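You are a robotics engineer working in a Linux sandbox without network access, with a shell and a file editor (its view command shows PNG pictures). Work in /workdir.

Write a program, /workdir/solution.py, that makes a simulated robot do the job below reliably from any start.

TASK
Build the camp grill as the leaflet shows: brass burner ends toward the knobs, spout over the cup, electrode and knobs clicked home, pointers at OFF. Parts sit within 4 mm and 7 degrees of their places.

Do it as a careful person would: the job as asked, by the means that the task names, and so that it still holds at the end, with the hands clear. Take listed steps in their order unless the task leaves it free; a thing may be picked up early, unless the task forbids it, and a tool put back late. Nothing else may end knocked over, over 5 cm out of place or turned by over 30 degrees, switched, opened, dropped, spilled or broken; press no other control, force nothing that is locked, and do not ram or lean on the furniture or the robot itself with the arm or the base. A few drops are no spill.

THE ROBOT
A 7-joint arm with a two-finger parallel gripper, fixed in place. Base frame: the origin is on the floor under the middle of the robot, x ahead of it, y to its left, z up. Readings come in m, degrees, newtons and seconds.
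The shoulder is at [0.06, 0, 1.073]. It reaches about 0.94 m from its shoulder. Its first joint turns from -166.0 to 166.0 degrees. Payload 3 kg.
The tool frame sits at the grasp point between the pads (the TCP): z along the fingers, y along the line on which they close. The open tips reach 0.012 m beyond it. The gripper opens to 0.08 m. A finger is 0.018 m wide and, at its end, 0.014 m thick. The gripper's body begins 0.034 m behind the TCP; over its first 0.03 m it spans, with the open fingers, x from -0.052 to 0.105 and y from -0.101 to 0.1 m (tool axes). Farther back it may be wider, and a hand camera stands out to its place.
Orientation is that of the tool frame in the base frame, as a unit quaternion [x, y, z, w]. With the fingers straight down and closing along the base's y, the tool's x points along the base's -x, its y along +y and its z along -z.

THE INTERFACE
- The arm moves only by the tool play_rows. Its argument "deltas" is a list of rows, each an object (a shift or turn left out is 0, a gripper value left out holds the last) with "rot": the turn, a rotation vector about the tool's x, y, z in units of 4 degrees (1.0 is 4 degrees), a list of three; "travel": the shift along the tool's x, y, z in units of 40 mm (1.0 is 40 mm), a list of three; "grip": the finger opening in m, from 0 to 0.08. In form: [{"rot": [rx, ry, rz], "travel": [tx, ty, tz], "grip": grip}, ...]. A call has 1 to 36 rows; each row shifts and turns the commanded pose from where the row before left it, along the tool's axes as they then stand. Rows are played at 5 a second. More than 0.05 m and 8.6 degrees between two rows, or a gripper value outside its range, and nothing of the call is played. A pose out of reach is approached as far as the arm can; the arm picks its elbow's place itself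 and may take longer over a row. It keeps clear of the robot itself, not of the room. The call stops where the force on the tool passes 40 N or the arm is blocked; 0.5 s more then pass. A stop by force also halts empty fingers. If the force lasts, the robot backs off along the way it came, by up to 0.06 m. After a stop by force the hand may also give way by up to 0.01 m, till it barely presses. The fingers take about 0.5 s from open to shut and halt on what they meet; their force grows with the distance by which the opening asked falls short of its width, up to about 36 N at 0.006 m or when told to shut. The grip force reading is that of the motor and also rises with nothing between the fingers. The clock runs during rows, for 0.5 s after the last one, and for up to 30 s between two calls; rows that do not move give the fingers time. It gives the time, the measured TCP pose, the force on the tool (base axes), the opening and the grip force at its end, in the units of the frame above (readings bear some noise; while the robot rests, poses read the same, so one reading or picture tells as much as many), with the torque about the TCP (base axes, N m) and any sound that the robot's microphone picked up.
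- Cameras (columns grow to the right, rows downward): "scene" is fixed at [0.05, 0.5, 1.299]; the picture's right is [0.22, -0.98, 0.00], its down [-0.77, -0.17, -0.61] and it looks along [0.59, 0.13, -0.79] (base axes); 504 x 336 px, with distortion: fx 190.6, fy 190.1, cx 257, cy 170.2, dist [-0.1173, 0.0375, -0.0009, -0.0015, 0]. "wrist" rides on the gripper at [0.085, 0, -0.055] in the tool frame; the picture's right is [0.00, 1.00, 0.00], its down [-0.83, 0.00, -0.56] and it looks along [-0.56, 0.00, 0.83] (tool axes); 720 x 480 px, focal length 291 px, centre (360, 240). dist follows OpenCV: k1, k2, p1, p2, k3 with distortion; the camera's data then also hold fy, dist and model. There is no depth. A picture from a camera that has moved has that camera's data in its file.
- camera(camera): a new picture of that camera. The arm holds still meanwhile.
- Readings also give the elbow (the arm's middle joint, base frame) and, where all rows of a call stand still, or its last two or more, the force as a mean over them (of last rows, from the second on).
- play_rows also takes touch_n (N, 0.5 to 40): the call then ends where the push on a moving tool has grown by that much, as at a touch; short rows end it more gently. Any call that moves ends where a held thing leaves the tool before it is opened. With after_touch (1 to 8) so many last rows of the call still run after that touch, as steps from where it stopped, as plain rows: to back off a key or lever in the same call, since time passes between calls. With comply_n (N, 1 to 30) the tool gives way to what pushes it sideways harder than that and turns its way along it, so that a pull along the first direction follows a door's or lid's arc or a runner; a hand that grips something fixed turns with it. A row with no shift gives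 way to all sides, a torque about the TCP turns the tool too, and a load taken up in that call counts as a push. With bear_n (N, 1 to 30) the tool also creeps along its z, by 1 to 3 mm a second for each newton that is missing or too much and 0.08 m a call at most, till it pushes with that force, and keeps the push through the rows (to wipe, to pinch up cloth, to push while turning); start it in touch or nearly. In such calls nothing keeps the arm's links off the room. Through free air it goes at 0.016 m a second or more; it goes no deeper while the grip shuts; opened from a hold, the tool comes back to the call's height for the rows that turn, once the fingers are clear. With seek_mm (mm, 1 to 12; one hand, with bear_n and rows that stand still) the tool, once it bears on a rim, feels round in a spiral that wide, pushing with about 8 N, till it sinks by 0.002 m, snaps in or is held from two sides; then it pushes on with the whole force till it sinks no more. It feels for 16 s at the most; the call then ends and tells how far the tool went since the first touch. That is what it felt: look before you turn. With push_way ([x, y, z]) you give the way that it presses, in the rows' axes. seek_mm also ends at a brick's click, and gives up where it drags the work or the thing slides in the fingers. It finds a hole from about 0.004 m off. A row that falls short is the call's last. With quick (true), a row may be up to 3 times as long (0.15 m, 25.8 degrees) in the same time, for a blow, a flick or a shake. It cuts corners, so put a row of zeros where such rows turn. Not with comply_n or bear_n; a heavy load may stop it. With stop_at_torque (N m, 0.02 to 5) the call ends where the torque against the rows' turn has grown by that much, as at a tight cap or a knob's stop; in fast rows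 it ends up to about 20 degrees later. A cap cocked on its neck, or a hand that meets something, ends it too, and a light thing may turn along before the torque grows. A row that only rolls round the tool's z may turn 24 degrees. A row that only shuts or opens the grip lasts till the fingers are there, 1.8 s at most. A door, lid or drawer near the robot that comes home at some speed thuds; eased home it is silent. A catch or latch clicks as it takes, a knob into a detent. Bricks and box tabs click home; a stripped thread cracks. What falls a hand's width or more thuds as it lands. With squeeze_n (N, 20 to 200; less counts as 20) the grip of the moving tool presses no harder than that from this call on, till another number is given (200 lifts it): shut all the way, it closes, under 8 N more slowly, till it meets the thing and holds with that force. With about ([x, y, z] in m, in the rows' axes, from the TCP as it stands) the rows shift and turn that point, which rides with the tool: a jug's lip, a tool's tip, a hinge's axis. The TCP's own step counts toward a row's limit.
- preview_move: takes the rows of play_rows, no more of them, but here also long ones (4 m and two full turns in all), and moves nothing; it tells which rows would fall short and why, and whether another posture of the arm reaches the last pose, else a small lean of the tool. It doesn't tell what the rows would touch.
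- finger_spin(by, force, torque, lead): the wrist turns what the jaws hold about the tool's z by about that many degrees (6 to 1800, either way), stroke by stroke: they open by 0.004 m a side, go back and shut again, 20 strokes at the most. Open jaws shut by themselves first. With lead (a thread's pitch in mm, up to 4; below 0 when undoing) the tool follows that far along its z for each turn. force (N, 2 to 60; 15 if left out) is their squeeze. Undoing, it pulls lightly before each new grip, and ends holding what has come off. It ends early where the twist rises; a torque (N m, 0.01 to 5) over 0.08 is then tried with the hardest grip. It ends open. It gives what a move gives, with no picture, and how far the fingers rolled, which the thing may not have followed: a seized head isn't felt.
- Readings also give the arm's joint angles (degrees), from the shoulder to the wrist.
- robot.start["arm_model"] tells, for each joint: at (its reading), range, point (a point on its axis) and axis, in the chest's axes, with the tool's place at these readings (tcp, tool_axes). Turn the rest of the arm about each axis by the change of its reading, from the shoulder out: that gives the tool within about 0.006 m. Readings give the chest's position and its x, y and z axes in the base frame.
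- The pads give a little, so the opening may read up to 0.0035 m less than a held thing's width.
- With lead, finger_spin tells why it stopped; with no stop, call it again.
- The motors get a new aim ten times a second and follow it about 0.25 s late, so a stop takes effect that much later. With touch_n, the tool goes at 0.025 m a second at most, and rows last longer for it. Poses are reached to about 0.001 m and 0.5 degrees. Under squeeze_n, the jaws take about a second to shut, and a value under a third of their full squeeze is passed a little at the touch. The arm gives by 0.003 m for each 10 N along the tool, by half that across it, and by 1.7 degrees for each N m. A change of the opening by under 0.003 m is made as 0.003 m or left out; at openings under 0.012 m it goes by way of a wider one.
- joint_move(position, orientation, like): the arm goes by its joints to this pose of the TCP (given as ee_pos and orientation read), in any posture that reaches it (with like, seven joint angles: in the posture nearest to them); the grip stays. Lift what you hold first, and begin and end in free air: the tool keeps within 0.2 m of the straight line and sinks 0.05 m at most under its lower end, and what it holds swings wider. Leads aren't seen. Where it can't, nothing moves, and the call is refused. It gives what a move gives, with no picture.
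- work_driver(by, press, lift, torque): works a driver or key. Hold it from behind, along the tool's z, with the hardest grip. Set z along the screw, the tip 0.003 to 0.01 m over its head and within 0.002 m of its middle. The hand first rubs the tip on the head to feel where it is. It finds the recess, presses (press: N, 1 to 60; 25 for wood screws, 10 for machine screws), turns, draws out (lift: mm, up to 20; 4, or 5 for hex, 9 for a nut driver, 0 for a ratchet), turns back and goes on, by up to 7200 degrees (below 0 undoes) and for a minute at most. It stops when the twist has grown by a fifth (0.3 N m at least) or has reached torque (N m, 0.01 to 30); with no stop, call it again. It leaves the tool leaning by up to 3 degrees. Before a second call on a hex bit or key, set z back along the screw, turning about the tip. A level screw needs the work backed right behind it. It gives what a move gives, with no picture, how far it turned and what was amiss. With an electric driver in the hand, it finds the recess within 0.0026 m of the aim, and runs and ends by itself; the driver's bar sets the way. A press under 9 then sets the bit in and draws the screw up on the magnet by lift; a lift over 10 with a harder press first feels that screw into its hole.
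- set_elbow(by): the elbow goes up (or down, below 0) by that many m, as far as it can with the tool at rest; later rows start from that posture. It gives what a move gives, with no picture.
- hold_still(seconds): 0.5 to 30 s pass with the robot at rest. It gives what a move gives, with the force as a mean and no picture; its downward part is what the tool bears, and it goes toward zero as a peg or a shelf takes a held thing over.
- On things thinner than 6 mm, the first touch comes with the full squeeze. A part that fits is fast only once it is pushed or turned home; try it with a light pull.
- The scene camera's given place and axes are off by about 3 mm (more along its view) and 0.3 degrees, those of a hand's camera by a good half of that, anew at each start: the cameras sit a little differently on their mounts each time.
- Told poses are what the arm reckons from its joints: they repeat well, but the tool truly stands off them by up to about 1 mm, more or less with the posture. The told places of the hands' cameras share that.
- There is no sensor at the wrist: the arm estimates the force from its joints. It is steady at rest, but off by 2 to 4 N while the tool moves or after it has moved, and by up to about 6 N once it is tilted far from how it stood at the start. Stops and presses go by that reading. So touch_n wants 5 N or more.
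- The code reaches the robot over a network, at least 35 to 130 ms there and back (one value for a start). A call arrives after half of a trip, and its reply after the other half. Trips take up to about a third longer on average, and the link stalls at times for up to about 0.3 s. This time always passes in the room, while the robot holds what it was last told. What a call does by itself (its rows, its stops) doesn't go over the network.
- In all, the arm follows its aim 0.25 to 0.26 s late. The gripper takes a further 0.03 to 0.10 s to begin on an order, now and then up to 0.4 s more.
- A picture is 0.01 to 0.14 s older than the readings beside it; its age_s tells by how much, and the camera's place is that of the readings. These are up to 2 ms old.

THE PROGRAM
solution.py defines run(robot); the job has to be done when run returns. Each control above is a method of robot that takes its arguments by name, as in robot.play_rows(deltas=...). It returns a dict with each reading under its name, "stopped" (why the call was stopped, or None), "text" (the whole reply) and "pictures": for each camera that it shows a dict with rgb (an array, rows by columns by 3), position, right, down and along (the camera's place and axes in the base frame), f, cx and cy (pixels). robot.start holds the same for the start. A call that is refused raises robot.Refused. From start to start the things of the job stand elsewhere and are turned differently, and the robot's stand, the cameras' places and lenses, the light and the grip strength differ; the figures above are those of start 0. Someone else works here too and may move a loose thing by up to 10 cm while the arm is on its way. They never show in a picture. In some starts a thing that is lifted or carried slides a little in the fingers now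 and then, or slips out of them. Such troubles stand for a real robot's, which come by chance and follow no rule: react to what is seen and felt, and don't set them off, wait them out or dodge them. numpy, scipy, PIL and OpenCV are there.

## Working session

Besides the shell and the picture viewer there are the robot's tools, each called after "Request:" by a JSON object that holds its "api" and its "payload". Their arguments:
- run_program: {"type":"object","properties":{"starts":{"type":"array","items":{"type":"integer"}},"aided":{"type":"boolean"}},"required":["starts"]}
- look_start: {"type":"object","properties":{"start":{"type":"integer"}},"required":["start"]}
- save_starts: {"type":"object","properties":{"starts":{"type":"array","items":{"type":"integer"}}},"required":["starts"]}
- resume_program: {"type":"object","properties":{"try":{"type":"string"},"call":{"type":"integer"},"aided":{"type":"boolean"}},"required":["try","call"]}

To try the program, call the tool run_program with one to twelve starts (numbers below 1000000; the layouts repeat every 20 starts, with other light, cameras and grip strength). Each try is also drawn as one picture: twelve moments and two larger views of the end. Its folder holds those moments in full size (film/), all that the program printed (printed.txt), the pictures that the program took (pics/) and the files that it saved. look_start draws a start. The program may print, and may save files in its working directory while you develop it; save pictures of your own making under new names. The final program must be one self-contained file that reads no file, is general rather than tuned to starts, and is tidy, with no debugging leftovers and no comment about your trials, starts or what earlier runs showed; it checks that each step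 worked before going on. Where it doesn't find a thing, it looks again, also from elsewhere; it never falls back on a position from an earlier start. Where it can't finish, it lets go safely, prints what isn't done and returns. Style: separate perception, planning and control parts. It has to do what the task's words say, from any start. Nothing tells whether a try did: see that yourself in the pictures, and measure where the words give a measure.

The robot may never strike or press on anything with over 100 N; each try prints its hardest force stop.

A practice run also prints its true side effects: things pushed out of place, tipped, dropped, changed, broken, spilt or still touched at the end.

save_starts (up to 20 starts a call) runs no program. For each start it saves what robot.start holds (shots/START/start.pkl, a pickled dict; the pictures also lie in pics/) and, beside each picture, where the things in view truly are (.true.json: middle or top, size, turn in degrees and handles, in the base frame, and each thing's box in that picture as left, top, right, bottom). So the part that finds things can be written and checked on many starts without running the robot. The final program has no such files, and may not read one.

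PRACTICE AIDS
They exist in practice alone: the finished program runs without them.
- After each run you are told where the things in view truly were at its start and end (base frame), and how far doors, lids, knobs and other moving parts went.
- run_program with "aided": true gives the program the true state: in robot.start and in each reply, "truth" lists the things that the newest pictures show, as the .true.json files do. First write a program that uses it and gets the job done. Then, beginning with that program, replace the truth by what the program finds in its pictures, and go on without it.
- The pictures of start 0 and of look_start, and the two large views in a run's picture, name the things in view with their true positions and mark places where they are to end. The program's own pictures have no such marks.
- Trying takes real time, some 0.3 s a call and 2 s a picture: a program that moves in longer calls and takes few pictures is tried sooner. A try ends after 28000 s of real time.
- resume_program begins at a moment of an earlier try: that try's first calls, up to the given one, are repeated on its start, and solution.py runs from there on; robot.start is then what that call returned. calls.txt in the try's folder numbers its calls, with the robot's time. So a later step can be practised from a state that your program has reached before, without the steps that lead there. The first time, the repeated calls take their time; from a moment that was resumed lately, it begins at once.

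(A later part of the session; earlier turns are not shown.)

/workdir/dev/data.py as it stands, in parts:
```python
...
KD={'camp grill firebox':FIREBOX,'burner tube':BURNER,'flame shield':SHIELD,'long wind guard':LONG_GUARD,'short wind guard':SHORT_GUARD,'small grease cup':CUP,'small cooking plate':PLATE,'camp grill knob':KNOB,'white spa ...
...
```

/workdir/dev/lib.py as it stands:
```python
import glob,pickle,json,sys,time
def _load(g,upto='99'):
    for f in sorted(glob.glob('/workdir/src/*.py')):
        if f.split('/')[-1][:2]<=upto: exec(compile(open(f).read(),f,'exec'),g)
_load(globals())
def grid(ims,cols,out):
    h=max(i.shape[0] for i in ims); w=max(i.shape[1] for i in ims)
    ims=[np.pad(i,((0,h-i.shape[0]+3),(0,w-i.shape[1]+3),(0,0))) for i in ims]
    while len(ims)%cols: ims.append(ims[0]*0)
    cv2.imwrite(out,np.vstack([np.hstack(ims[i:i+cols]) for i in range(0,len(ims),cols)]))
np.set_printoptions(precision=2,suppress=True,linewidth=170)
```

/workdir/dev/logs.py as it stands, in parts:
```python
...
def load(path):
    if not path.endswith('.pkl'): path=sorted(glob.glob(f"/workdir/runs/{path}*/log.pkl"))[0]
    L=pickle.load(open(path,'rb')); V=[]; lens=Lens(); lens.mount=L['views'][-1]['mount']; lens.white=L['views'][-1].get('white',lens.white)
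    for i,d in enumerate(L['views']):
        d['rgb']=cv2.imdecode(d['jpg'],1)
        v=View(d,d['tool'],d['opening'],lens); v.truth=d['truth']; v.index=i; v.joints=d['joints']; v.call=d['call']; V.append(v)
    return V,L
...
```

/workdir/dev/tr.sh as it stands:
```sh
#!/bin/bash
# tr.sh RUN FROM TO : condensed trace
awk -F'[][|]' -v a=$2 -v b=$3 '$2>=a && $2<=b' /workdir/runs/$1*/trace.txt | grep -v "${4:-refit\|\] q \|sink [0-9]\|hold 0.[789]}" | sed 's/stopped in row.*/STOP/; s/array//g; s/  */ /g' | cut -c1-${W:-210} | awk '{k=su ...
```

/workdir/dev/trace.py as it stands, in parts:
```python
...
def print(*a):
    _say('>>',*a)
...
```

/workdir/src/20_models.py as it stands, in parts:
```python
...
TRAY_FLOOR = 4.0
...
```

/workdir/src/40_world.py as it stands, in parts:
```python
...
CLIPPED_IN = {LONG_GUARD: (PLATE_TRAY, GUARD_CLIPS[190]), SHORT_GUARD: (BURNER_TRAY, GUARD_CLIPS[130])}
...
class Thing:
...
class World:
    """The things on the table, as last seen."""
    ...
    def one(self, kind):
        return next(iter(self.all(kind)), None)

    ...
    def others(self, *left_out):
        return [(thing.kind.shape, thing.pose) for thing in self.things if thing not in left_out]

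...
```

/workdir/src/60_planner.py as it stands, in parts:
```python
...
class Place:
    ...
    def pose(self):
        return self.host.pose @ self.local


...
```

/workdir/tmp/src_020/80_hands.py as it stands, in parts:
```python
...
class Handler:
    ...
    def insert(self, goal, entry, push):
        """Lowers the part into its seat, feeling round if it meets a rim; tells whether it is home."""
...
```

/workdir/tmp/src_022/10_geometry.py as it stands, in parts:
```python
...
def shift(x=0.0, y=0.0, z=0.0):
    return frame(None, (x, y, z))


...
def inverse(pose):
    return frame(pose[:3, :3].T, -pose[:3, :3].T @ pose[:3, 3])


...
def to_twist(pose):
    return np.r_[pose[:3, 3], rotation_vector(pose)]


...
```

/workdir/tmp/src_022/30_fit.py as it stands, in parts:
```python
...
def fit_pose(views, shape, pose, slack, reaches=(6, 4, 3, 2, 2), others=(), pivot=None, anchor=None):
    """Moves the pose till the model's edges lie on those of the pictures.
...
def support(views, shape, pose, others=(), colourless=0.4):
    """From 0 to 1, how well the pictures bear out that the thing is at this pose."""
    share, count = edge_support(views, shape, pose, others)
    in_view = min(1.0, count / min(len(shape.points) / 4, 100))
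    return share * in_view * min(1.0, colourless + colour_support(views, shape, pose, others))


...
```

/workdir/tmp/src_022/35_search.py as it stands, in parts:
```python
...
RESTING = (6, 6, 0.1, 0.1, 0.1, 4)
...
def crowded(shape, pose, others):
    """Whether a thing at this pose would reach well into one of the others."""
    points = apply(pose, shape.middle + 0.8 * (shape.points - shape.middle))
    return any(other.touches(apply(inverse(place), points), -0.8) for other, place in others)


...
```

```bash
cd /workdir && W=220 dev/tr.sh 024_start3 400 900 | head -60; cat dev/calls.py dev/ov.py dev/logs.py
```

```text
[404|v85] plan long wind guard ('6.8 o82.0 w68.0', ([ 0. , 11.4, 34. ]), 'h136', 'p8', None, ('firebox', None, 90))
[413|v86] sink -4 err [ 0.7 0.3 -3.9] [0.2 0.2 0.3] F [-0.5 1.2 0.6] None
[415|v86] closed o67.2 F [-0.5 1.1 0.6]
[429|v89] sink -6 err [0.5 0.4 0.6] [-0. 0.1 -0.1] F [0. 0.8 0.8] STOP
[429|v89] lower True short 0.6 clicks 0
[434|v90] >> long wind guard set down on the way
[434|v90] plan long wind guard ('6.0 o86.0 w72.0', ([ 0. , 26. , 44.2]), 'h73', 'p60', None, ('firebox', 0, 0))
[438|v90] >> the arm found no way
[438|v90] RECOVER the arm found no way None [592. 403.8 912.4] None
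[454|v93] plan long wind guard ('6.0 o86.0 w72.0', ([ 0. , 26. , 44.2]), 'h73', 'p60', None, ('firebox', 0, 0))
[458|v93] >> the arm found no way
[458|v93] RECOVER the arm found no way None [584.5 422. 902. ] None
[474|v96] plan long wind guard ('6.0 o86.0 w72.0', ([ 0. , 26. , 44.2]), 'h73', 'p60', None, ('firebox', 0, 0))
[478|v96] >> the arm found no way
[478|v96] RECOVER the arm found no way None [577.2 439.7 902.3] None
[494|v99] plan long wind guard ('6.0 o86.0 w72.0', ([ 0. , 26. , 44.2]), 'h74', 'p60', None, ('firebox', 0, 0))
[498|v99] >> the arm found no way
[498|v99] RECOVER the arm found no way None [569.1 457.1 902.4] None
[514|v102] plan long wind guard ('6.0 o86.0 w72.0', ([ 0. , 26. , 44.2]), 'h74', 'p60', None, ('firebox', 0, 0))
[518|v102] >> the arm found no way
[518|v102] RECOVER the arm found no way None [561.2 475. 902.1] None
[534|v105] plan long wind guard ('6.0 o86.0 w72.0', ([ 0. , 26. , 44.2]), 'h74', 'p60', None, ('firebox', 0, 0))
[538|v105] >> the arm found no way
[538|v105] RECOVER the arm found no way None [552.2 492.3 902.4] None
[554|v108] plan long wind guard ('6.0 o86.0 w72.0', ([ 0. , 26. , 44.2]), 'h74', 'p60', None, ('firebox', 0, 0))
[558|v108] >> the arm found no way
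[558|v108] RECOVER the arm found no way None [543.1 509. 901.7] None
[574|v111] plan long wind guard ('6.0 o86.0 w72.0', ([ 0. , 26. , 44.2]), 'h74', 'p60', None, ('firebox', 0, 0))
[578|v111] >> the arm found no way
[578|v111] RECOVER the arm found no way None [533.1 525.1 902. ] None
[594|v114] plan long wind guard ('6.0 o86.0 w72.0', ([ 0. , 26. , 44.2]), 'h74', 'p60', None, ('firebox', 0, 0))
[598|v114] >> the arm found no way
[598|v114] RECOVER the arm found no way None [522.2 541.5 901.7] None
[614|v117] plan long wind guard ('6.0 o86.0 w72.0', ([ 0. , 26. , 44.2]), 'h74', 'p60', None, ('firebox', 0, 0))
[618|v117] >> the arm found no way
[618|v117] RECOVER the arm found no way None [511.8 558.1 901.6] None
[634|v120] plan long wind guard ('6.0 o86.0 w72.0', ([ 0. , 26. , 44.2]), 'h74', 'p60', None, ('firebox', 0, 0))
[638|v120] >> the arm found no way
[638|v120] RECOVER the arm found no way None [501.2 573.8 902.4] None
[654|v123] plan long wind guard ('6.0 o86.0 w72.0', ([ 0. , 26. , 44.2]), 'h74', 'p60', None, ('firebox', 0, 0))
[658|v123] >> the arm found no way
[661|v123] >> not done: long wind guard, short wind guard
[661|v123] cpu 335
import pickle,sys,glob,numpy as np
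np.set_printoptions(precision=1,suppress=True,linewidth=200)
L=pickle.load(open(sorted(glob.glob(f'/workdir/runs/{sys.argv[1]}*/log.pkl'))[0],'rb'))
skip={'stopped','text','time','ee_pos','orientation','contact_force','ft_torque','gripper_width','grip_force','joint angles','elbow',"joints allow a turn about the tool's z of",'chest position','chest axes','truth','mean force'}
for a in sys.argv[2:]:
    lo,hi=map(int,a.split(':'))
    for i in range(lo,min(hi,len(L['calls']))):
        n,kw,r=L['calls'][i]
        if 'ee_pos' not in r: continue
        print(i+1,n[:4],len(kw.get('deltas',[])),{k:v for k,v in kw.items() if k!='deltas'},'t%.1f'%r['time'],np.array(r['ee_pos'])*1e3,'F',np.array(r['contact_force']),'T',r['ft_torque'],'o%.1f'%(r['gripper_width']*1e3),'g',r['grip_force'],(r['stopped'] or '')[:110],{k:v for k,v in r.items() if k not in skip} or '')
from data import *
# ov.py run cols scale crop idx... : overlay of world model
V,L=load(sys.argv[1]); KN={k.name:k for k in KD.values()}; ims=[]
sc=float(sys.argv[3]); crop=None if sys.argv[4]=='-' else list(map(int,sys.argv[4].split(',')))
for i in map(int,sys.argv[5:]):
    v=V[i]; d=L['views'][i]; W=[(KN[n].shape,p) for n,p,_ in L['views'][min(i+0,len(V)-1)].get('world',[])]
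    im=np.clip(v.rgb*v.gain,0,255)[...,::-1]
    im=cv2.resize((255*(im/255.)**.75).astype(np.uint8),None,fx=sc,fy=sc,interpolation=cv2.INTER_CUBIC)
    items=list(W)
    if 'load' in d: items.append((KN[d['load'][0]].shape,v.tool@d['load'][1]))
    for k,(shape,pose) in enumerate(items):
        pts,pix,n,_=visible_edges(v,shape,pose,items[:k]+items[k+1:])
        if not len(pts): continue
        off,st=nearest_edges(v,pix,n,2.5)
        for p,o,s in zip(pix,off,st): cv2.circle(im,tuple(np.round(((p+.5)*sc-.5)*16).astype(int)),14,(0,255,0) if abs(o)<1 and s>3 else (0,0,255),-1,cv2.LINE_AA,4)
    im=im[::-1,::-1]
    if crop: im=im[int(crop[1]*sc):int(crop[3]*sc),int(crop[0]*sc):int(crop[2]*sc)]
    im=im.copy(); cv2.putText(im,str(i),(5,20),0,.6,(0,255,255),2); ims.append(im)
grid(ims,int(sys.argv[2]),'/workdir/tmp/a.png')
from lib import *
def load(path):
    if not path.endswith('.pkl'): path=sorted(glob.glob(f"/workdir/runs/{path}*/log.pkl"))[0]
    L=pickle.load(open(path,'rb')); V=[]; lens=Lens(); lens.mount=L['views'][-1]['mount']; lens.white=L['views'][-1].get('white',lens.white)
    for i,d in enumerate(L['views']):
        d['rgb']=cv2.imdecode(d['jpg'],1)
        v=View(d,d['tool'],d['opening'],lens); v.truth=d['truth']; v.index=i; v.joints=d['joints']; v.call=d['call']; V.append(v)
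    return V,L
def show(V,cols=3,sc=.9,out='/workdir/tmp/a.png',crop=None):
    ims=[]
    for v in V:
        im=np.clip(v.rgb*v.gain,0,255)[...,::-1]
        im=(255*(im/255.)**.8).astype(np.uint8)[::-1,::-1]
        if crop: im=im[crop[1]:crop[3],crop[0]:crop[2]]
        im=cv2.resize(im,None,fx=sc,fy=sc,interpolation=cv2.INTER_CUBIC if sc>1 else cv2.INTER_AREA).copy()
        cv2.putText(im,str(v.index),(5,20),0,.6,(0,255,255),2); ims.append(im)
    grid(ims,cols,out)
if __name__=='__main__':
    V,L=load(sys.argv[1]); idx=[]
    for a in sys.argv[5:]: idx+= list(range(int(a.split(':')[0]),int(a.split(':')[1]))) if ':' in a else [int(a)]
    show([V[i] for i in idx if i<len(V)],int(sys.argv[2]),float(sys.argv[3]),crop=None if sys.argv[4]=='-' else list(map(int,sys.argv[4].split(','))))
```

```bash
cd /workdir/dev && python3 ov.py 024_start3 3 0.85 - 9 10 11 12 13 14 && python3 - <<'E'
from data import *
V,L=load('024_start3')
last=None
for i,(n,kw,r) in enumerate(L['calls'][:130]):
    t=r.get('truth')
    if t:
        s=[(x['name'],x['centre'],x['yaw']) for x in t if 'plate' in x['name'] or 'tray' in x['name']]
        if s!=last: print(i+1,n,r.get('time'),s)
        last=s
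E
python3 calls.py 024_start3 47:56
```

```text
1 play_rows 0.8 [('small cooking plate', [0.231, 0.69, 0.759], -45.0), ('camp grill plate tray', [0.223, 0.682, 0.751], -45.0)]
3 play_rows 6.5 [('small cooking plate', [0.231, 0.69, 0.759], -45.0), ('burner tray', [0.679, 0.226, 0.751], -45.0)]
12 play_rows 17.0 [('small cooking plate', [0.231, 0.69, 0.759], -45.0), ('camp grill plate tray', [0.223, 0.682, 0.751], -45.0)]
18 play_rows 23.0 [('small cooking plate', [0.231, 0.69, 0.759], -45.0), ('burner tray', [0.679, 0.226, 0.751], -45.0)]
22 play_rows 37.9 [('small cooking plate', [0.231, 0.69, 0.759], -45.0), ('burner tray', [0.679, 0.226, 0.751], -45.0), ('camp grill plate tray', [0.223, 0.682, 0.751], -45.0)]
41 play_rows 71.6 [('small cooking plate', [0.231, 0.69, 0.759], -45.0), ('camp grill plate tray', [0.223, 0.682, 0.751], -45.0)]
48 play_rows 77.8 [('small cooking plate', [0.214, 0.672, 0.759], -45.0), ('camp grill plate tray', [0.202, 0.66, 0.751], -45.0)]
48 play 1 {} t77.8 [296.  756.7 804.7] F [1.  0.5 1.9] T [-0.12, 0.15, 0.08] o17.8 g 0.0  
49 play 7 {'touch_n': 7} t79.7 [296.8 756.5 786.5] F [-2.4 -0.1  5.1] T [-0.17, -0.04, 0.08] o18.2 g 1.1  
50 play 7 {'touch_n': 7} t81.1 [296.9 756.4 786.5] F [-1.1  1.2  2.7] T [-0.46, -0.07, 0.01] o18.2 g 0.1 stopped in row 4: the force on the tool changed by as much as was asked; the commanded pose now lies on the ro {'stopped in row 4': "the force on the tool changed by as much as was asked; the commanded pose now lies on the row's line, as far along as the tool got"}
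51 play 7 {'touch_n': 6} t82.3 [296.9 756.2 786.5] F [-1.8 -0.8  2.2] T [-0.18, -0.04, -0.02] o18.2 g 0.1 stopped in row 3: the force on the tool changed by as much as was asked; the commanded pose now lies on the ro {'stopped in row 3': "the force on the tool changed by as much as was asked; the commanded pose now lies on the row's line, as far along as the tool got"}
52 play 1 {} t83.3 [296.9 756.1 786.5] F [-0.7 -0.6  1.6] T [-0.08, -0.04, 0.09] o22.0 g 0.1  
53 play 8 {} t85.4 [297.2 756.4 845.5] F [ 0.4  0.4 -1. ] T [-0.16, 0.02, 0.08] o22.0 g 0.1  
54 play 1 {} t86.6 [297.1 756.5 845.6] F [ 0.2  0.7 -0.5] T [-0.22, 0.04, 0.11] o80.1 g 0.2  
56 play 10 {} t89.3 [291.6 739.3 902.7] F [1.2 0.8 0.1] T [-0.13, 0.06, 0.18] o80.1 g 0.1  
```

View /workdir/tmp/a.png

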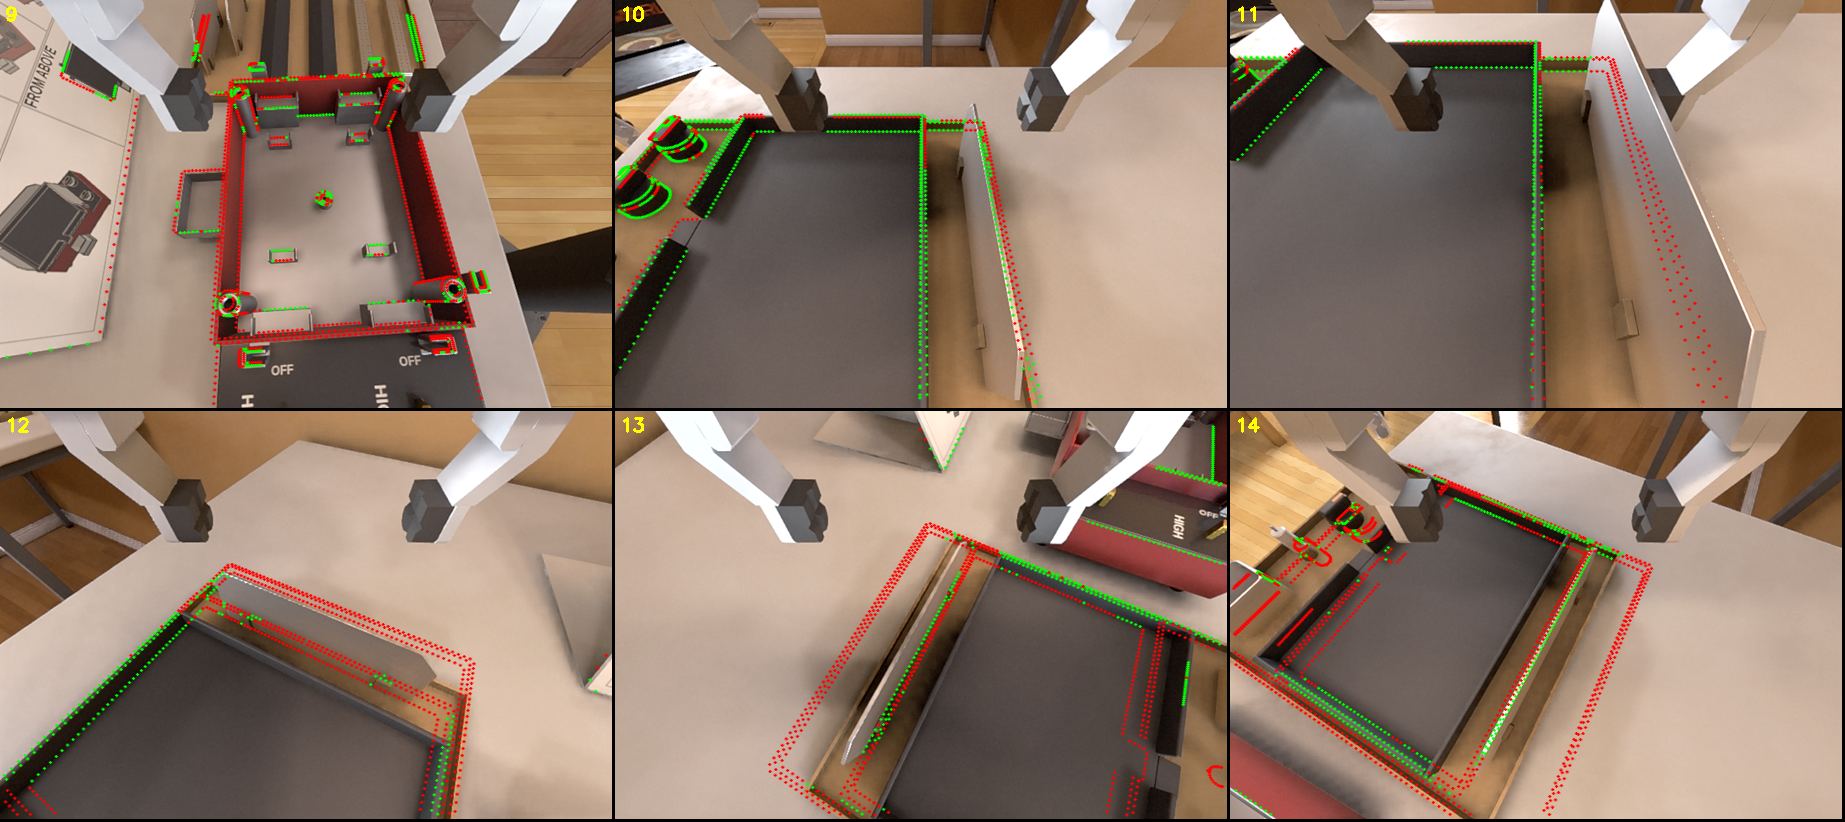

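```bash
cd /workdir && ls runs | tr '\n' ' '; echo; cat src/35_search.py; cat dev/data.py dev/lib.py
```

```text
002_start1 003_start2 004_start16 005_start7 006_start8 008_start8 009_start20 009_start23 009_start24 009_start27 010_start12 010_start13 010_start15 010_start17 010_start18 010_start2 010_start6 010_start9 011_start12 012_start12 013_start12 014_start17 014_start6 015_start6 016_start6 017_start6 018_start6 019_start6 020_start0 020_start1 020_start12 020_start4 021_start0 021_start10 021_start2 021_start4 022_start0 022_start10 022_start2 022_start9 023_start9 024_start1 024_start3 
# ----------------------------------------------------------------------------
# Perception: searching a stretch of the table for a thing
# ----------------------------------------------------------------------------

class Overview:
    """Views laid flat on level planes over a square, to try a model at all its places at once."""

    DIRECTIONS = 18

    def __init__(self, views, centre, half_width, cell):
        self.views, self.cell = views, cell
        self.count = 2 * int(half_width / cell)
        self.corner = np.array(centre[:2]) - (self.count - 1) / 2 * cell
        self.masks = [self._clear_pixels(view) for view in views]
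        self.layers = {}

    @staticmethod
    def _clear_pixels(view):
        mask = np.zeros(view.rgb.shape[:2], np.float32)
        mask[3:-16, 3:-3] = 1
        for shape, pose in view.riders:
            for corners in shape.corners:
                outline = cv2.convexHull(view.project(apply(view.tool @ pose, corners)).astype(np.int32))
                cv2.fillConvexPoly(mask, outline, 0)
        return cv2.erode(mask, np.ones((5, 5))) * view.fresh

    def _flat(self, view, image, height, fineness):
        """The image on the level plane, with fineness pixels to a cell."""
        size = self.cell / fineness
        origin = self.corner - (self.cell - size) / 2
        plane = inverse(view.camera)[:3] @ [[size, 0, origin[0]], [0, size, origin[1]], [0, 0, height], [0, 0, 1]]
        lens = np.array([[view.focal, 0, view.centre[0]], [0, view.focal, view.centre[1]], [0, 0, 1]])
        flat = cv2.warpPerspective(image, lens @ plane, (self.count * fineness,) * 2,
                                   flags=cv2.INTER_LINEAR | cv2.WARP_INVERSE_MAP)
        if image.ndim == 2:
            steps = np.arange(self.count * fineness)
            flat *= plane[2, 0] * steps + plane[2, 1] * steps[:, None] + plane[2, 2] > 40
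        return flat

    def _edges(self, view, height):
        """Edge strength, from 0 to 1, as a complex number at twice the edge's angle."""
        flat = np.sqrt(self._flat(view, view.image, height, 2) + 10)
        dx, dy = (cv2.Sobel(flat, cv2.CV_32F, *order, scale=0.125) for order in ((1, 0), (0, 1)))
        xx, yy, xy = (cv2.transform(a * b, np.ones((1, 3))) for a, b in ((dx, dx), (dy, dy), (dx, dy)))
        vector = np.dstack([yy - xx, -2 * xy]) / (xx + yy + 0.15)[..., None]
        vector = cv2.resize(cv2.GaussianBlur(vector, (0, 0), 1.0), (self.count,) * 2, interpolation=cv2.INTER_AREA)
        return vector[..., 0] + 1j * vector[..., 1]

    def layer(self, colour, height):
        """The map of a colour, or of the edges where colour is None, over all views."""
        if (colour, height) not in self.layers:
            total, weights = np.zeros((self.count,) * 2, np.float32), 0.02
            for view, mask in zip(self.views, self.masks):
                weight = self._flat(view, mask, height, 1)
                if not weight.any():
                    continue
                if colour is None:
                    found = self._edges(view, height)
                else:
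                    found = view.lens.likeness(self._flat(view, view.image, height, 1) / view.gain, colour)
                total, weights = total + weight * found, weights + weight
            self.layers[colour, height] = (total / weights).astype(np.float32 if colour else np.complex64)
        return self.layers[colour, height]

    def _facing(self, colour, height, angle):
        """The same map, with only the edges that run at this angle."""
        step = 0 if colour else round(angle / np.pi * self.DIRECTIONS) % self.DIRECTIONS
        if (colour, height, step) not in self.layers:
            facing = self.layer(colour, height) * np.exp(-2j * np.pi * step / self.DIRECTIONS)
            self.layers[colour, height, step] = facing.real.astype(np.float32)
        return self.layers[colour, height, step]

    def _probes(self, shape, rest, number):
        """What a thing at rest shows from above: (colour, point, edge angle, weight)."""
        eye = apply(inverse(rest), (0, 0, 1e4))
        points, tangents = shape.edges_from(eye)
        tangents = tangents @ rest[:3, :3].T
        keep = (np.abs(tangents[:, 2]) < 0.75) & ~shape.hides(eye, points)
        keep[:len(shape.fine)] &= ~shape.fine
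        chosen = np.flatnonzero(keep)[::keep.sum() // number + 1]
        probes = [(None, apply(rest, points[k]), np.arctan2(tangents[k, 1], tangents[k, 0]), 2 / len(chosen))
                  for k in chosen]
        spots = {}
        for colour, points in shape.paints:
            for point in points[~shape.hides(eye, points, -0.8)]:
                spots.setdefault(colour, []).append(apply(rest, point))
        return probes + [(colour, point, 0.0, 1 / len(points) / len(spots))
                         for colour, points in spots.items() for point in points]

    def _yaws(self, points, span):
        radius = np.linalg.norm(points[:, :2], axis=1).max() / self.cell
        return np.linspace(0, span, int(np.radians(span) * radius / 1.5) + 4, endpoint=False)

    @staticmethod
    def _peaks(score, number):
        rows, columns = np.nonzero(score >= cv2.dilate(score, np.ones((7, 7))))
        order = np.argsort(-score[rows, columns])[:number]
        return zip(rows[order], columns[order])

    def likely_poses(self, shape, rest, span, number):
        """The best few poses of a thing that lies as in rest, turned by up to span."""
        probes, count = self._probes(shape, rest, 120), self.count
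        points = np.array([probe[1] for probe in probes])
        heights = [int(4 * round(z / 4)) for z in points[:, 2]]
        best, best_yaw = np.full((count, count), -1.0, np.float32), np.zeros((count, count))
        for yaw in self._yaws(points, span):
            score = np.zeros((count, count), np.float32)
            cells = np.round(apply(turn(z=yaw), points)[:, :2] / self.cell).astype(int)
            for (colour, _, angle, weight), (dx, dy), height in zip(probes, cells, heights):
                found = self._facing(colour, height, angle + np.radians(yaw))
                target = score[max(0, -dy):count - max(0, dy), max(0, -dx):count - max(0, dx)]
                target += np.float32(weight) * found[max(0, dy):count + min(0, dy), max(0, dx):count + min(0, dx)]
            best_yaw[score > best] = yaw
            best = np.maximum(best, score)
        return [planar(*(self.corner + self.cell * np.array([x, y])), 0, best_yaw[y, x]) @ rest
                for y, x in self._peaks(best, number)]

    def _score(self, probes, poses, yaw):
        """How well the maps bear out the probes at each of the poses."""
        score, levels = np.zeros(len(poses), np.float32), np.arange(TABLE_TOP, TABLE_TOP + 160, 4)
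        to_cells = np.diag([1 / self.cell, 1 / self.cell, 1 / 4, 1]) @ shift(*-self.corner, -TABLE_TOP)
        poses = np.float32(np.ascontiguousarray((to_cells @ poses)[:, :3].transpose(1, 2, 0)))
        for colour, point, angle, weight in probes:
            if colour not in self.layers:
                self.layers[colour] = np.array([self.layer(colour, height) for height in levels])
            x, y, z = (np.float32([*point, 1]) @ poses + 0.5).astype(np.int32)
            found = self.layers[colour].ravel().take((z * self.count + y) * self.count + x, mode="clip")
            score += np.float32(weight) * (found if colour else (found * np.complex64(np.exp(-2j * (angle + yaw)))).real)
        return score

    def fallen_poses(self, shape, rest, span, relief, settles, number):
        """The same for a thing that has come down on whatever stands there: (score, pose)."""
        rest = shift(*-apply(rest, shape.middle)) @ rest
        probes, (feet, spacing) = self._probes(shape, rest, 60), underside(shape, rest)
        spots = self.corner + self.cell * grid_of(*[np.arange(self.count)] * 2)[:, ::-1]
        best, best_poses = np.full(len(spots), -1.0, np.float32), np.zeros((len(spots), 4, 4))
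        for yaw in self._yaws(feet, span):
            poses = relief.dropped(spots, apply(turn(z=yaw), feet), spacing, settles) @ turn(z=yaw)
            score = self._score(probes, poses, np.radians(yaw))
            best_poses[score > best] = poses[score > best]
            best = np.maximum(best, score)
        cells = [y * self.count + x for y, x in self._peaks(best.reshape(self.count, -1), number)]
        return [(best[cell], best_poses[cell] @ rest) for cell in cells]


def underside(shape, rest):
    """Points a little within the outline on the underside of a thing at rest, and half their spacing."""
    size = np.ptp(apply(rest, shape.hull), axis=0)[:2]
    spacing = np.clip(np.sqrt(size.prod() / 50), 6, 24)
    points = apply(rest, shape.skin(spacing / 2))
    points[:, :2] *= np.clip(1 - (spacing + 3) / size, 0.05, 1)
    points = points[np.argsort(points[:, 2])]
    return points[np.unique(np.round(points[:, :2] / spacing), axis=0, return_index=True)[1]], int(spacing / 2)


RESTING = (6, 6, 0.1, 0.1, 0.1, 4)


def overlap(shape, a, b):
    """Whether a thing at pose b would have its middle within one at pose a."""
    middle = apply(inverse(a) @ b, shape.middle)
    return bool(((middle > shape.hull.min(0) - 4) & (middle < shape.hull.max(0) + 4)).all())


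def half_turned(shape, pose):
    pivot = shift(*apply(pose, shape.middle))
    return pivot @ turn(z=180) @ inverse(pivot) @ pose


def crowded(shape, pose, others):
    """Whether a thing at this pose would reach well into one of the others."""
    points = apply(pose, shape.middle + 0.8 * (shape.points - shape.middle))
    return any(other.touches(apply(inverse(place), points), -0.8) for other, place in others)


def ranked(views, kind, guesses, others, reach=4, slack=RESTING):
    """The guesses fitted to the views, as (support, pose), best first and each place once."""
    found = []
    for pose in guesses:
        pose = fit_pose(views, kind.shape, pose, slack, (reach, 4, 3, 2), others)
        if not crowded(kind.shape, pose, others):
            found.append((support(views, kind.shape, pose, others), pose))
    distinct = []
    for quality, pose in sorted(found, key=lambda entry: -entry[0]):
        if not any(overlap(kind.shape, better, pose) for _, better in distinct):
            distinct.append((quality, pose))
    return distinct


def candidates(overview, kind, rests, others, number=6):
    """Where in the overview a thing of this kind may be, lying as in one of the rests."""
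    guesses = [pose for rest in rests for pose in overview.likely_poses(kind.shape, rest, kind.span, number)]
    if kind.span > 180:
        guesses += [half_turned(kind.shape, pose) for pose in guesses]
    return ranked(overview.views, kind, guesses, others, 2 * overview.cell)


def resting_on(floor, shape, pose):
    """The pose, with the thing's middle over the origin and its lowest point at the height floor."""
    return shift(*-apply(pose, shape.middle)[:2], floor - apply(pose, shape.hull)[:, 2].min()) @ pose
from logs import *; import tools
KD={'camp grill firebox':FIREBOX,'burner tube':BURNER,'flame shield':SHIELD,'long wind guard':LONG_GUARD,'short wind guard':SHORT_GUARD,'small grease cup':CUP,'small cooking plate':PLATE,'camp grill knob':KNOB,'white spark electrode':ELECTRODE,'camp grill leaflet':LEAFLET,'burner tray':BURNER_TRAY,'camp grill plate tray':PLATE_TRAY}
SH={n:k.shape for n,k in KD.items()}
def tpose(t):
    n=t['name']; c=np.array(t['centre'])*1e3; z=t['foot_top_z'][0]*1e3
    p=planar(c[0],c[1],z,t['yaw'])
    if 'firebox' in n: return p@shift(-27,17.7,0)
    if 'cooking' in n: return p@shift(0,8,0)
    if 'electrode' in n and t['tilt']>45: return planar(c[0],c[1],z+6.5,t['yaw'])@turn(x=90)@shift(z=-22)
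    return p
def truth_of(V):
    T={}
    for v in V:
        for t in v.truth: T[(t['name'],tuple(np.round(t['centre'],2)))]=t
    return [(t['name'],tpose(t)) for t in T.values()]
def surveys(cal=True):
    C=pickle.load(open('/workdir/tmp/cal.pkl','rb'))
    for d,(m,p) in C.items():
        V,L=load('/workdir/'+d+'/log.pkl')
        g=grid_of(np.arange(-200,950,15),np.arange(-200,950,15),[740]); r=np.hypot(g[:,0]-60,g[:,1]); az=np.degrees(np.arctan2(g[:,1],g[:,0]-60))
        V[0].lens.white=table_white(V[:6],g[(r>400)&(r<750)&(az>5)&(az<85)])
        if cal: V[0].lens.mount=m
        yield d[5:],V,truth_of(V)
def layout(s):
    T={}
    for k in (s,s+20,s+40):
        for f in glob.glob(f'/workdir/shots/{k}/pics/*.true.json'):
            J=json.load(open(f)); J=J if isinstance(J,list) else J.get('things',J)
            for t in J: T[(t['name'],tuple(np.round(t['centre'],2)))]=t
    W=World(); W.things=[Thing(KD[t['name']],tpose(t)) for t in T.values() if t['name'] in KD]
    for k in (PLATE_TRAY,BURNER_TRAY):
        if W.one(k) and W.one(k).pose[:2,1]@W.one(k).pose[:2,3]<0: W.one(k).pose=W.one(k).pose@turn(z=180)
    return W
def layout_full(s):
    W=layout(s)
    def away(p): return p if p[:2,1]@p[:2,3]>0 else p@turn(z=180)
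    if not W.one(PLATE_TRAY): W.things.append(Thing(PLATE_TRAY,away(W.one(LONG_GUARD).pose)@shift(0,-142,-4)))
    if not W.one(BURNER_TRAY):
        g=max((away(g.pose) for g in W.all(SHORT_GUARD)),key=lambda p:p[:2,1]@p[:2,3]); W.things.append(Thing(BURNER_TRAY,g@shift(20,-142,-4)))
    return W
import glob,pickle,json,sys,time
def _load(g,upto='99'):
    for f in sorted(glob.glob('/workdir/src/*.py')):
        if f.split('/')[-1][:2]<=upto: exec(compile(open(f).read(),f,'exec'),g)
_load(globals())
def grid(ims,cols,out):
    h=max(i.shape[0] for i in ims); w=max(i.shape[1] for i in ims)
    ims=[np.pad(i,((0,h-i.shape[0]+3),(0,w-i.shape[1]+3),(0,0))) for i in ims]
    while len(ims)%cols: ims.append(ims[0]*0)
    cv2.imwrite(out,np.vstack([np.hstack(ims[i:i+cols]) for i in range(0,len(ims),cols)]))
np.set_printoptions(precision=2,suppress=True,linewidth=170)
```

```bash
cd /workdir && cat src/30_fit.py; grep -n "GUARD_CLIPS" -A12 src/20_models.py | head -70
```

```text
# ----------------------------------------------------------------------------
# Perception: fitting the models to pictures
# ----------------------------------------------------------------------------

NOMINAL_MOUNT = frame(unit([[0, 1, 0], [-0.827, 0, -0.5623], [-0.5623, 0, 0.827]]).T, (85, 0, -55))

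# Bounds of log(red / green), log(green / blue) and log(green), with the table as white.
COLOURS = {
    "dark": ((-0.15, -0.20, -4.00), (0.10, 0.08, -0.70)),
    "steel": ((-0.10, -0.12, -0.70), (0.10, 0.14, 1.00)),
    "white": ((-0.10, -0.10, -0.40), (0.12, 0.20, 1.00)),
    "red": ((0.50, -0.20, -2.00), (1.20, 0.15, -0.30)),
    "tan": ((0.12, 0.23, -1.00), (0.26, 0.42, 0.00)),
    "brass": ((0.18, 0.75, -1.30), (0.50, 2.20, 0.40)),
    "orange": ((0.25, 0.50, -0.45), (0.50, 1.20, 0.70)),
}
COLOUR_BLUR = (0.05, 0.08, 0.2)


class Lens:
    """What is learnt about the wrist camera in a run: its place on the tool and its white."""

    def __init__(self):
        self.mount = NOMINAL_MOUNT
        self.white = np.full(3, 150.0)

    def likeness(self, rgb, colour):
        """How well raw pixel values match a named colour, from 0 to 1."""
        level = np.log((rgb + 4) / (self.white + 4)).astype(np.float32)
        features = (level[..., 0] - level[..., 1], level[..., 1] - level[..., 2], level[..., 1])
        excess = sum((np.maximum(np.maximum(low - value, value - high), 0) / blur) ** 2
                     for value, low, high, blur in zip(features, *COLOURS[colour], COLOUR_BLUR))
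        return np.exp(-0.5 * excess)


class View:
    """A wrist picture with the tool's pose and the finger opening that go with it."""

    def __init__(self, picture, tool, opening, lens):
        self.rgb = np.asarray(picture["rgb"])
        self.focal = float(picture["f"])
        self.centre = np.array([picture["cx"], picture["cy"]], float) - 0.5
        self.tool, self.opening, self.lens = tool, opening, lens
        self.size = np.array(self.rgb.shape[1::-1])
        self.gain = 200.0 / max(np.percentile(self.rgb[::4, ::4], 95), 20.0)
        self.image = cv2.GaussianBlur(self.rgb.astype(np.float32) * np.float32(self.gain), (0, 0), 0.6)
        self.riders = [(finger_shape(opening, 1.2), frame())]      # what rides on the tool and hides things
        self.fresh = np.ones(self.rgb.shape[:2], np.uint8)          # the pixels whose edges count

    @property
    def camera(self):
        return self.tool @ self.lens.mount

    def pixels(self, in_camera):
        return in_camera[..., :2] / np.maximum(in_camera[..., 2:], 1.0) * self.focal + self.centre

    def project(self, points):
        return self.pixels(apply(inverse(self.camera), points))

    def contains(self, pixels, border=4):
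        return ((pixels > border) & (pixels < self.size - (border + 1, border + 14))).all(-1)

    def shows(self, points, others=()):
        """Which points of the base frame are in the picture, with nothing known in front."""
        shown = self.contains(self.project(points))
        for shape, pose in [*((shape, self.tool @ pose) for shape, pose in self.riders), *others]:
            if shown.any():
                local = inverse(pose)
                shown[shown] = ~shape.hides(apply(local, self.camera[:3, 3]), apply(local, points[shown]), 0.3)
        return shown

    def colours(self, points):
        return sample(self.image, self.project(points)[None])[0] / self.gain


def sample(image, pixels):
    return cv2.remap(image, np.ascontiguousarray(pixels, np.float32), None, cv2.INTER_LINEAR,
                     borderMode=cv2.BORDER_REPLICATE)


def visible_edges(view, shape, pose, others=(), reach=2):
    """The model's edge points that the view should show: points, pixels, normals, indices."""
    to_camera = inverse(view.camera) @ pose
    eye = inverse(to_camera)[:3, 3]
    points, tangents = shape.edges_from(eye)
    pixels = view.pixels(apply(to_camera, points))
    along = view.pixels(apply(to_camera, points + tangents)) - pixels
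    depth = apply(to_camera, points)[:, 2]
    keep = view.contains(pixels) & (np.linalg.norm(along, axis=1) * depth > 0.2 * view.focal)
    keep[:len(shape.fine)] &= ~shape.fine | (reach * depth[:len(shape.fine)] < 1.6 * view.focal)
    keep[keep] = view.fresh[tuple(np.round(pixels[keep]).astype(int).T[::-1])] > 0
    keep[keep] = view.shows(apply(pose, points[keep]), others)
    keep[keep] = ~shape.hides(eye, points[keep])
    along = unit(along[keep])
    return points[keep], pixels[keep], np.c_[-along[:, 1], along[:, 0]], np.flatnonzero(keep)


def unexplained(view, things):
    """The view without the edges that the known things account for."""
    rest = copy(view)
    rest.fresh = view.fresh.copy()
    for k, (shape, pose) in enumerate(things):
        _, pixels, normals, _ = visible_edges(view, shape, pose, things[:k] + things[k + 1:])
        along = 4 * normals[:, ::-1] * (1, -1)
        cv2.polylines(rest.fresh, list(np.round(np.stack([pixels - along, pixels + along], 1)).astype(np.int32)), False, 0, 3)
    return rest


def nearest_edges(view, pixels, normals, reach):
    """Along each normal, the offset in pixels of the likeliest edge, and its strength."""
    steps = np.arange(-reach - 1.0, reach + 1.01, 0.5)
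    line = pixels[:, None] + steps[None, :, None] * normals[:, None]
    along = np.c_[normals[:, 1], -normals[:, 0]][:, None]
    profile = sum(sample(view.image, line + k * along) for k in (-1.5, -0.5, 0.5, 1.5)) / 4
    slope = np.linalg.norm(profile[:, 2:] - profile[:, :-2], axis=2) / np.sqrt(3)
    left, middle, right = slope[:, :-2], slope[:, 1:-1], slope[:, 2:]
    merit = np.sqrt(middle) * np.exp(-(steps[2:-2] / reach) ** 2) * ((middle >= left) & (middle > right))
    best = np.arange(len(pixels)), merit.argmax(1)
    bend = np.minimum(left[best] - 2 * middle[best] + right[best], -1e-6)
    offset = steps[2:-2][best[1]] + np.clip(0.25 * (left[best] - right[best]) / bend, -0.25, 0.25)
    level = profile[:, 2:-2].mean(2)[best]
    return offset, np.where(merit[best] > 0, middle[best] * np.sqrt(120.0 / (level + 20.0)), 0.0)


def match_edges(view, shape, pose, reach, others=()):
    """For each edge point: its place, how a shift moves it across the edge, the gap, a weight."""
    points, pixels, normals, _ = visible_edges(view, shape, pose, others, reach)
    if not len(points):
        return np.zeros((0, 3)), np.zeros((0, 3)), np.zeros(0), np.zeros(0)
    offset, strength = nearest_edges(view, pixels, normals, reach)
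    seen = apply(inverse(view.camera) @ pose, points)
    slope = np.c_[normals, -(normals * seen[:, :2]).sum(1) / seen[:, 2]] * view.focal / seen[:, 2:]
    return apply(pose, points), slope @ view.camera[:3, :3].T, offset, np.clip((strength - 1.5) / 6.0, 0.0, 1.0)


def match_all(views, shape, pose, reach, others=()):
    matches = [match_edges(view, shape, pose, reach, others) for view in views]
    return [np.concatenate(column) for column in zip(*matches)]


def by_twist(points, slope, pivot):
    """How a twist of the thing in the frame pivot moves its edge points."""
    slope = slope @ pivot[:3, :3]
    return np.c_[slope, np.radians(np.cross(apply(inverse(pivot), points), slope))]


def robust_solve(matrix, offset, weight, slack, home, scale):
    """Least squares, held toward home, that discounts edges which disagree with the rest."""
    stiffness = 1.0 / np.asarray(slack, float) ** 2
    step = np.zeros(matrix.shape[1])
    for _ in range(5):
        trust = weight / (1 + ((offset - matrix @ step) / scale) ** 2) ** 2
        normal = matrix.T @ (matrix * trust[:, None]) + np.diag(stiffness)
        step = np.linalg.solve(normal, matrix.T @ (trust * offset) + stiffness * home)
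    return step


def fit_pose(views, shape, pose, slack, reaches=(6, 4, 3, 2, 2), others=(), pivot=None, anchor=None):
    """Moves the pose till the model's edges lie on those of the pictures.

    slack tells, for the six freedoms of the frame pivot, how far the thing is likely off anchor.
    """
    anchor = pose if anchor is None else anchor
    pivot = shift(*apply(anchor, shape.middle)) if pivot is None else pivot
    for reach in reaches:
        points, slope, offset, weight = match_all(views, shape, pose, reach, others)
        home = to_twist(inverse(pivot) @ anchor @ inverse(pose) @ pivot)
        step = robust_solve(by_twist(points, slope, pivot), offset, weight, slack, home, 0.5 * reach)
        pose = pivot @ from_twist(step) @ inverse(pivot) @ pose
    return pose


def edge_support(views, shape, pose, others=()):
    """The share of the edges in view that the pictures confirm, and their number."""
    _, _, offset, weight = match_all(views, shape, pose, 2.5, others)
    agreement = np.sqrt(weight) * np.exp(-(offset / 1.2) ** 2)
    return agreement.sum() / max(len(offset), 1), len(offset)


def colour_support(views, shape, pose, others=()):
    """How well the least matching of the model's colours in view is confirmed."""
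    found = {}
    for colour, points in shape.paints:
        for view in views:
            facing = points[~shape.hides(apply(inverse(pose), view.camera[:3, 3]), points, -0.8)]
            shown = apply(pose, facing)[view.shows(apply(pose, facing), others)]
            if len(shown):
                found.setdefault(colour, []).extend(view.lens.likeness(view.colours(shown), colour))
    return min((np.mean(values) for values in found.values()), default=0.0 if shape.paints else 1.0)


def support(views, shape, pose, others=(), colourless=0.4):
    """From 0 to 1, how well the pictures bear out that the thing is at this pose."""
    share, count = edge_support(views, shape, pose, others)
    in_view = min(1.0, count / min(len(shape.points) / 4, 100))
    return share * in_view * min(1.0, colourless + colour_support(views, shape, pose, others))


def calibrate(views, shape, pose):
    """Finds the camera's place on the tool from views of a thing that stands on the table."""
    lens, count = views[0].lens, len(views)
    anchor = planar(*pose[:2, 3], TABLE_TOP, yaw_of(pose))
    told, cameras = [view.tool for view in views], [view.camera for view in views]
    for reach in (10, 8, 8, 6, 6, 5, 4, 3, 3, 2, 2, 2):
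        play = (0.1, 0.1, 0.1, 0.02, 0.02, 0.02) if reach > 5 else (0.4, 0.4, 0.4, 0.05, 0.05, 0.05)
        slack = np.r_[20, 20, 0.3, 0.05, 0.05, 5, 3, 3, 3, 0.4, 0.4, 0.4, np.tile(play, count)]
        equations = []
        for number, view in enumerate(views):
            points, slope, offset, weight = match_edges(view, shape, pose, reach)
            by_camera = -by_twist(points, slope, view.camera)
            by_view = np.kron(np.eye(count)[number], by_camera)
            equations.append((np.c_[by_twist(points, slope, pose), by_camera, by_view], offset, weight))
        home = [inverse(pose) @ anchor, inverse(lens.mount) @ NOMINAL_MOUNT]
        home += [inverse(camera) @ tool @ lens.mount for camera, tool in zip(cameras, told)]
        step = robust_solve(*(np.concatenate(column) for column in zip(*equations)), slack,
                            np.concatenate([to_twist(way) for way in home]), 0.5 * reach).reshape(-1, 6)
        pose, lens.mount = pose @ from_twist(step[0]), lens.mount @ from_twist(step[1])
        cameras = [camera @ from_twist(step[1]) @ from_twist(own) for camera, own in zip(cameras, step[2:])]
        for view, camera in zip(views, cameras):
            view.tool = camera @ inverse(lens.mount)
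    return pose


def table_white(views, points):
    """The colour of the bare table: the light share of what is seen at these points."""
    colours = np.vstack([view.colours(points[view.shows(points)]) for view in views])
    level = colours.min(1)
    low, high = np.percentile(level, [65, 90])
    return np.median(colours[(level >= low) & (level <= high)], 0)
12:GUARD_CLIPS = {130: [(-20, 142), (20, 105)], 190: [(0, 142)]}
13-
14-
15-def finger_shape(opening, margin=0.0):
16-    """Both fingers in the tool frame."""
17-    shape = Shape(1.5)
18-    xs, inner = (-9 - margin, 9 + margin), opening / 2
19-    for side in SIDES:
20-        shape.block(xs, (side * (inner - margin), side * (inner + 14.3 + margin)), (-6 - margin, FINGER_TIP))
21-        shape.solid([(x, side * (inner + y), z) for x in xs
22-                     for y, z in ((8 - margin, -6), (15.5 + margin, -6), (26.5 + margin, -22),
23-                                  (26.5 + margin, -45), (12 - 3 * margin, -45))])
24-    return shape
--
111:    for (x, y), end, side in product(GUARD_CLIPS[guard_length], SIDES, SIDES):
112-        middle = x + end * (guard_length / 2 - 18)
113-        shape.block((middle - 6, middle + 6), (y + 2.2 * side, y + 5 * side), (TRAY_FLOOR, 22))
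114-    if holder:
115-        for x, y, _ in ring_points((19.5, -135, 0), UP, 6.2, 8)[0]:
116-            shape.block((x - 1.5, x + 1.5), (y - 1.5, y + 1.5), (TRAY_FLOOR, 15))
117-    return shape
118-
119-
120-def leaflet_shape():
121-    """The sheet leans back along y; two dark drawings lie near its lower edge."""
122-    shape = Shape(12)
123-    sheet = shift(0, -96.5, 5.5) @ turn(x=54.3)
```

```bash
cd /workdir/dev && cat > ../tmp/c1.py <<'E'
import sys; sys.path.insert(0,'/workdir/dev')
from data import *
for run in sys.argv[1:]:
    try: V,L=load(run)
    except Exception as e: print(run,'--'); continue
    if len(V)<11 or 'world' not in L['views'][10] or L['views'][0]['call']>6: print(run,'no'); continue
    KN={k.name:k for k in KD.values()}
    W=World(); W.things=[Thing(KN[n],p) for n,p,_ in L['views'][10]['world'] if not KN[n].grips]
    names=[n for n,_,_ in L['views'][10]['world']]
    out=[]
    for kind,(tray,clips) in CLIPPED_IN.items():
        for x,y in clips:
            g=W.one(tray).pose@shift(x,y,TRAY_FLOOR)
            p=fit_pose(V[:6],kind.shape,g,RESTING,(4,4,3,2),W.others())
            out.append('%.2f%s %s'%(support(V[:6],kind.shape,p,W.others()),'C' if crowded(kind.shape,p,W.others()) else '',np.round(to_twist(inverse(g)@p)[[0,1,5]],1)))
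    print(run,len(names),out)
E
python3 ../tmp/c1.py 020_start0 020_start1 020_start12 020_start4 021_start0 021_start10 021_start2 021_start4 022_start0 022_start10 022_start2 022_start9 024_start1 024_start3 015_start6 014_start17
```

```text
020_start0 16 ['0.64 [ 0.6 -0.5 -0.1]', '0.64 [ 0.  -0.1  0.5]', '0.71 [-0.4 -0.1  0.3]']
020_start1 16 ['0.74 [ 0.4 -0.5  0. ]', '0.70 [ 0.1 -0.2  0.2]', '0.78 [-0.  -0.2  0.3]']
020_start12 16 ['0.74 [ 0.1 -0.2 -0. ]', '0.72 [-0.  -0.  -0.1]', '0.76 [-0.   0.1 -0.1]']
020_start4 16 ['0.74 [ 0.3 -0.   0. ]', '0.72 [ 0.2 -0.2  0.2]', '0.69 [-0.3 -0.2  0.3]']
021_start0 16 ['0.66 [-0.  -0.3 -0.2]', '0.63 [-0.1 -0.2  0.6]', '0.72 [-0.5 -0.3  0.2]']
021_start10 16 ['0.77 [-0.3  0.3 -0.2]', '0.75 [-0.2 -0.1  0.1]', '0.85 [-0.1 -0.1  0.1]']
021_start2 16 ['0.72 [ 0.1 -0.6  0.1]', '0.67 [ 0.  -0.1  0.1]', '0.68 [0.3 0.2 0.3]']
021_start4 16 ['0.76 [ 0.4 -0.2  0.1]', '0.69 [-0.2 -0.1  0.2]', '0.76 [-0.1 -0.   0.2]']
022_start0 16 ['0.67 [ 0.4 -0.1 -0.1]', '0.63 [0.  0.  0.5]', '0.72 [-0.4  0.1  0.3]']
022_start10 16 ['0.76 [ 0.3 -0.1 -0.1]', '0.76 [-0.2 -0.5  0.3]', '0.81 [-0.1 -0.4  0.3]']
022_start2 16 ['0.74 [-0.  -0.3  0.1]', '0.66 [0.2 0.1 0. ]', '0.68 [0.2 0.3 0.2]']
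022_start9 15 ['0.22C [ 0.8 -7.5  9.2]', '0.70 [0.  0.  0.2]', '0.77 [-0.3 -0.   0.2]']
024_start1 16 ['0.71 [ 1.  -0.6  0.1]', '0.70 [ 0.2 -0.4  0.2]', '0.80 [-0.  -0.3  0.2]']
024_start3 15 ['0.75C [ 0.4 -3.  -0. ]', '0.68 [0.2 0.2 0.3]', '0.77 [0.3 0.2 0.3]']
015_start6 16 ['0.71 [ 0.7  0.2 -0.1]', '0.67 [0.1 0.  0.3]', '0.79 [-0.2 -0.1  0.2]']
014_start17 16 ['0.66 [ 0.3 -0.2  0.1]', '0.69 [ 0.1 -0.2  0.2]', '0.76 [-0.2 -0.1  0.1]']
```

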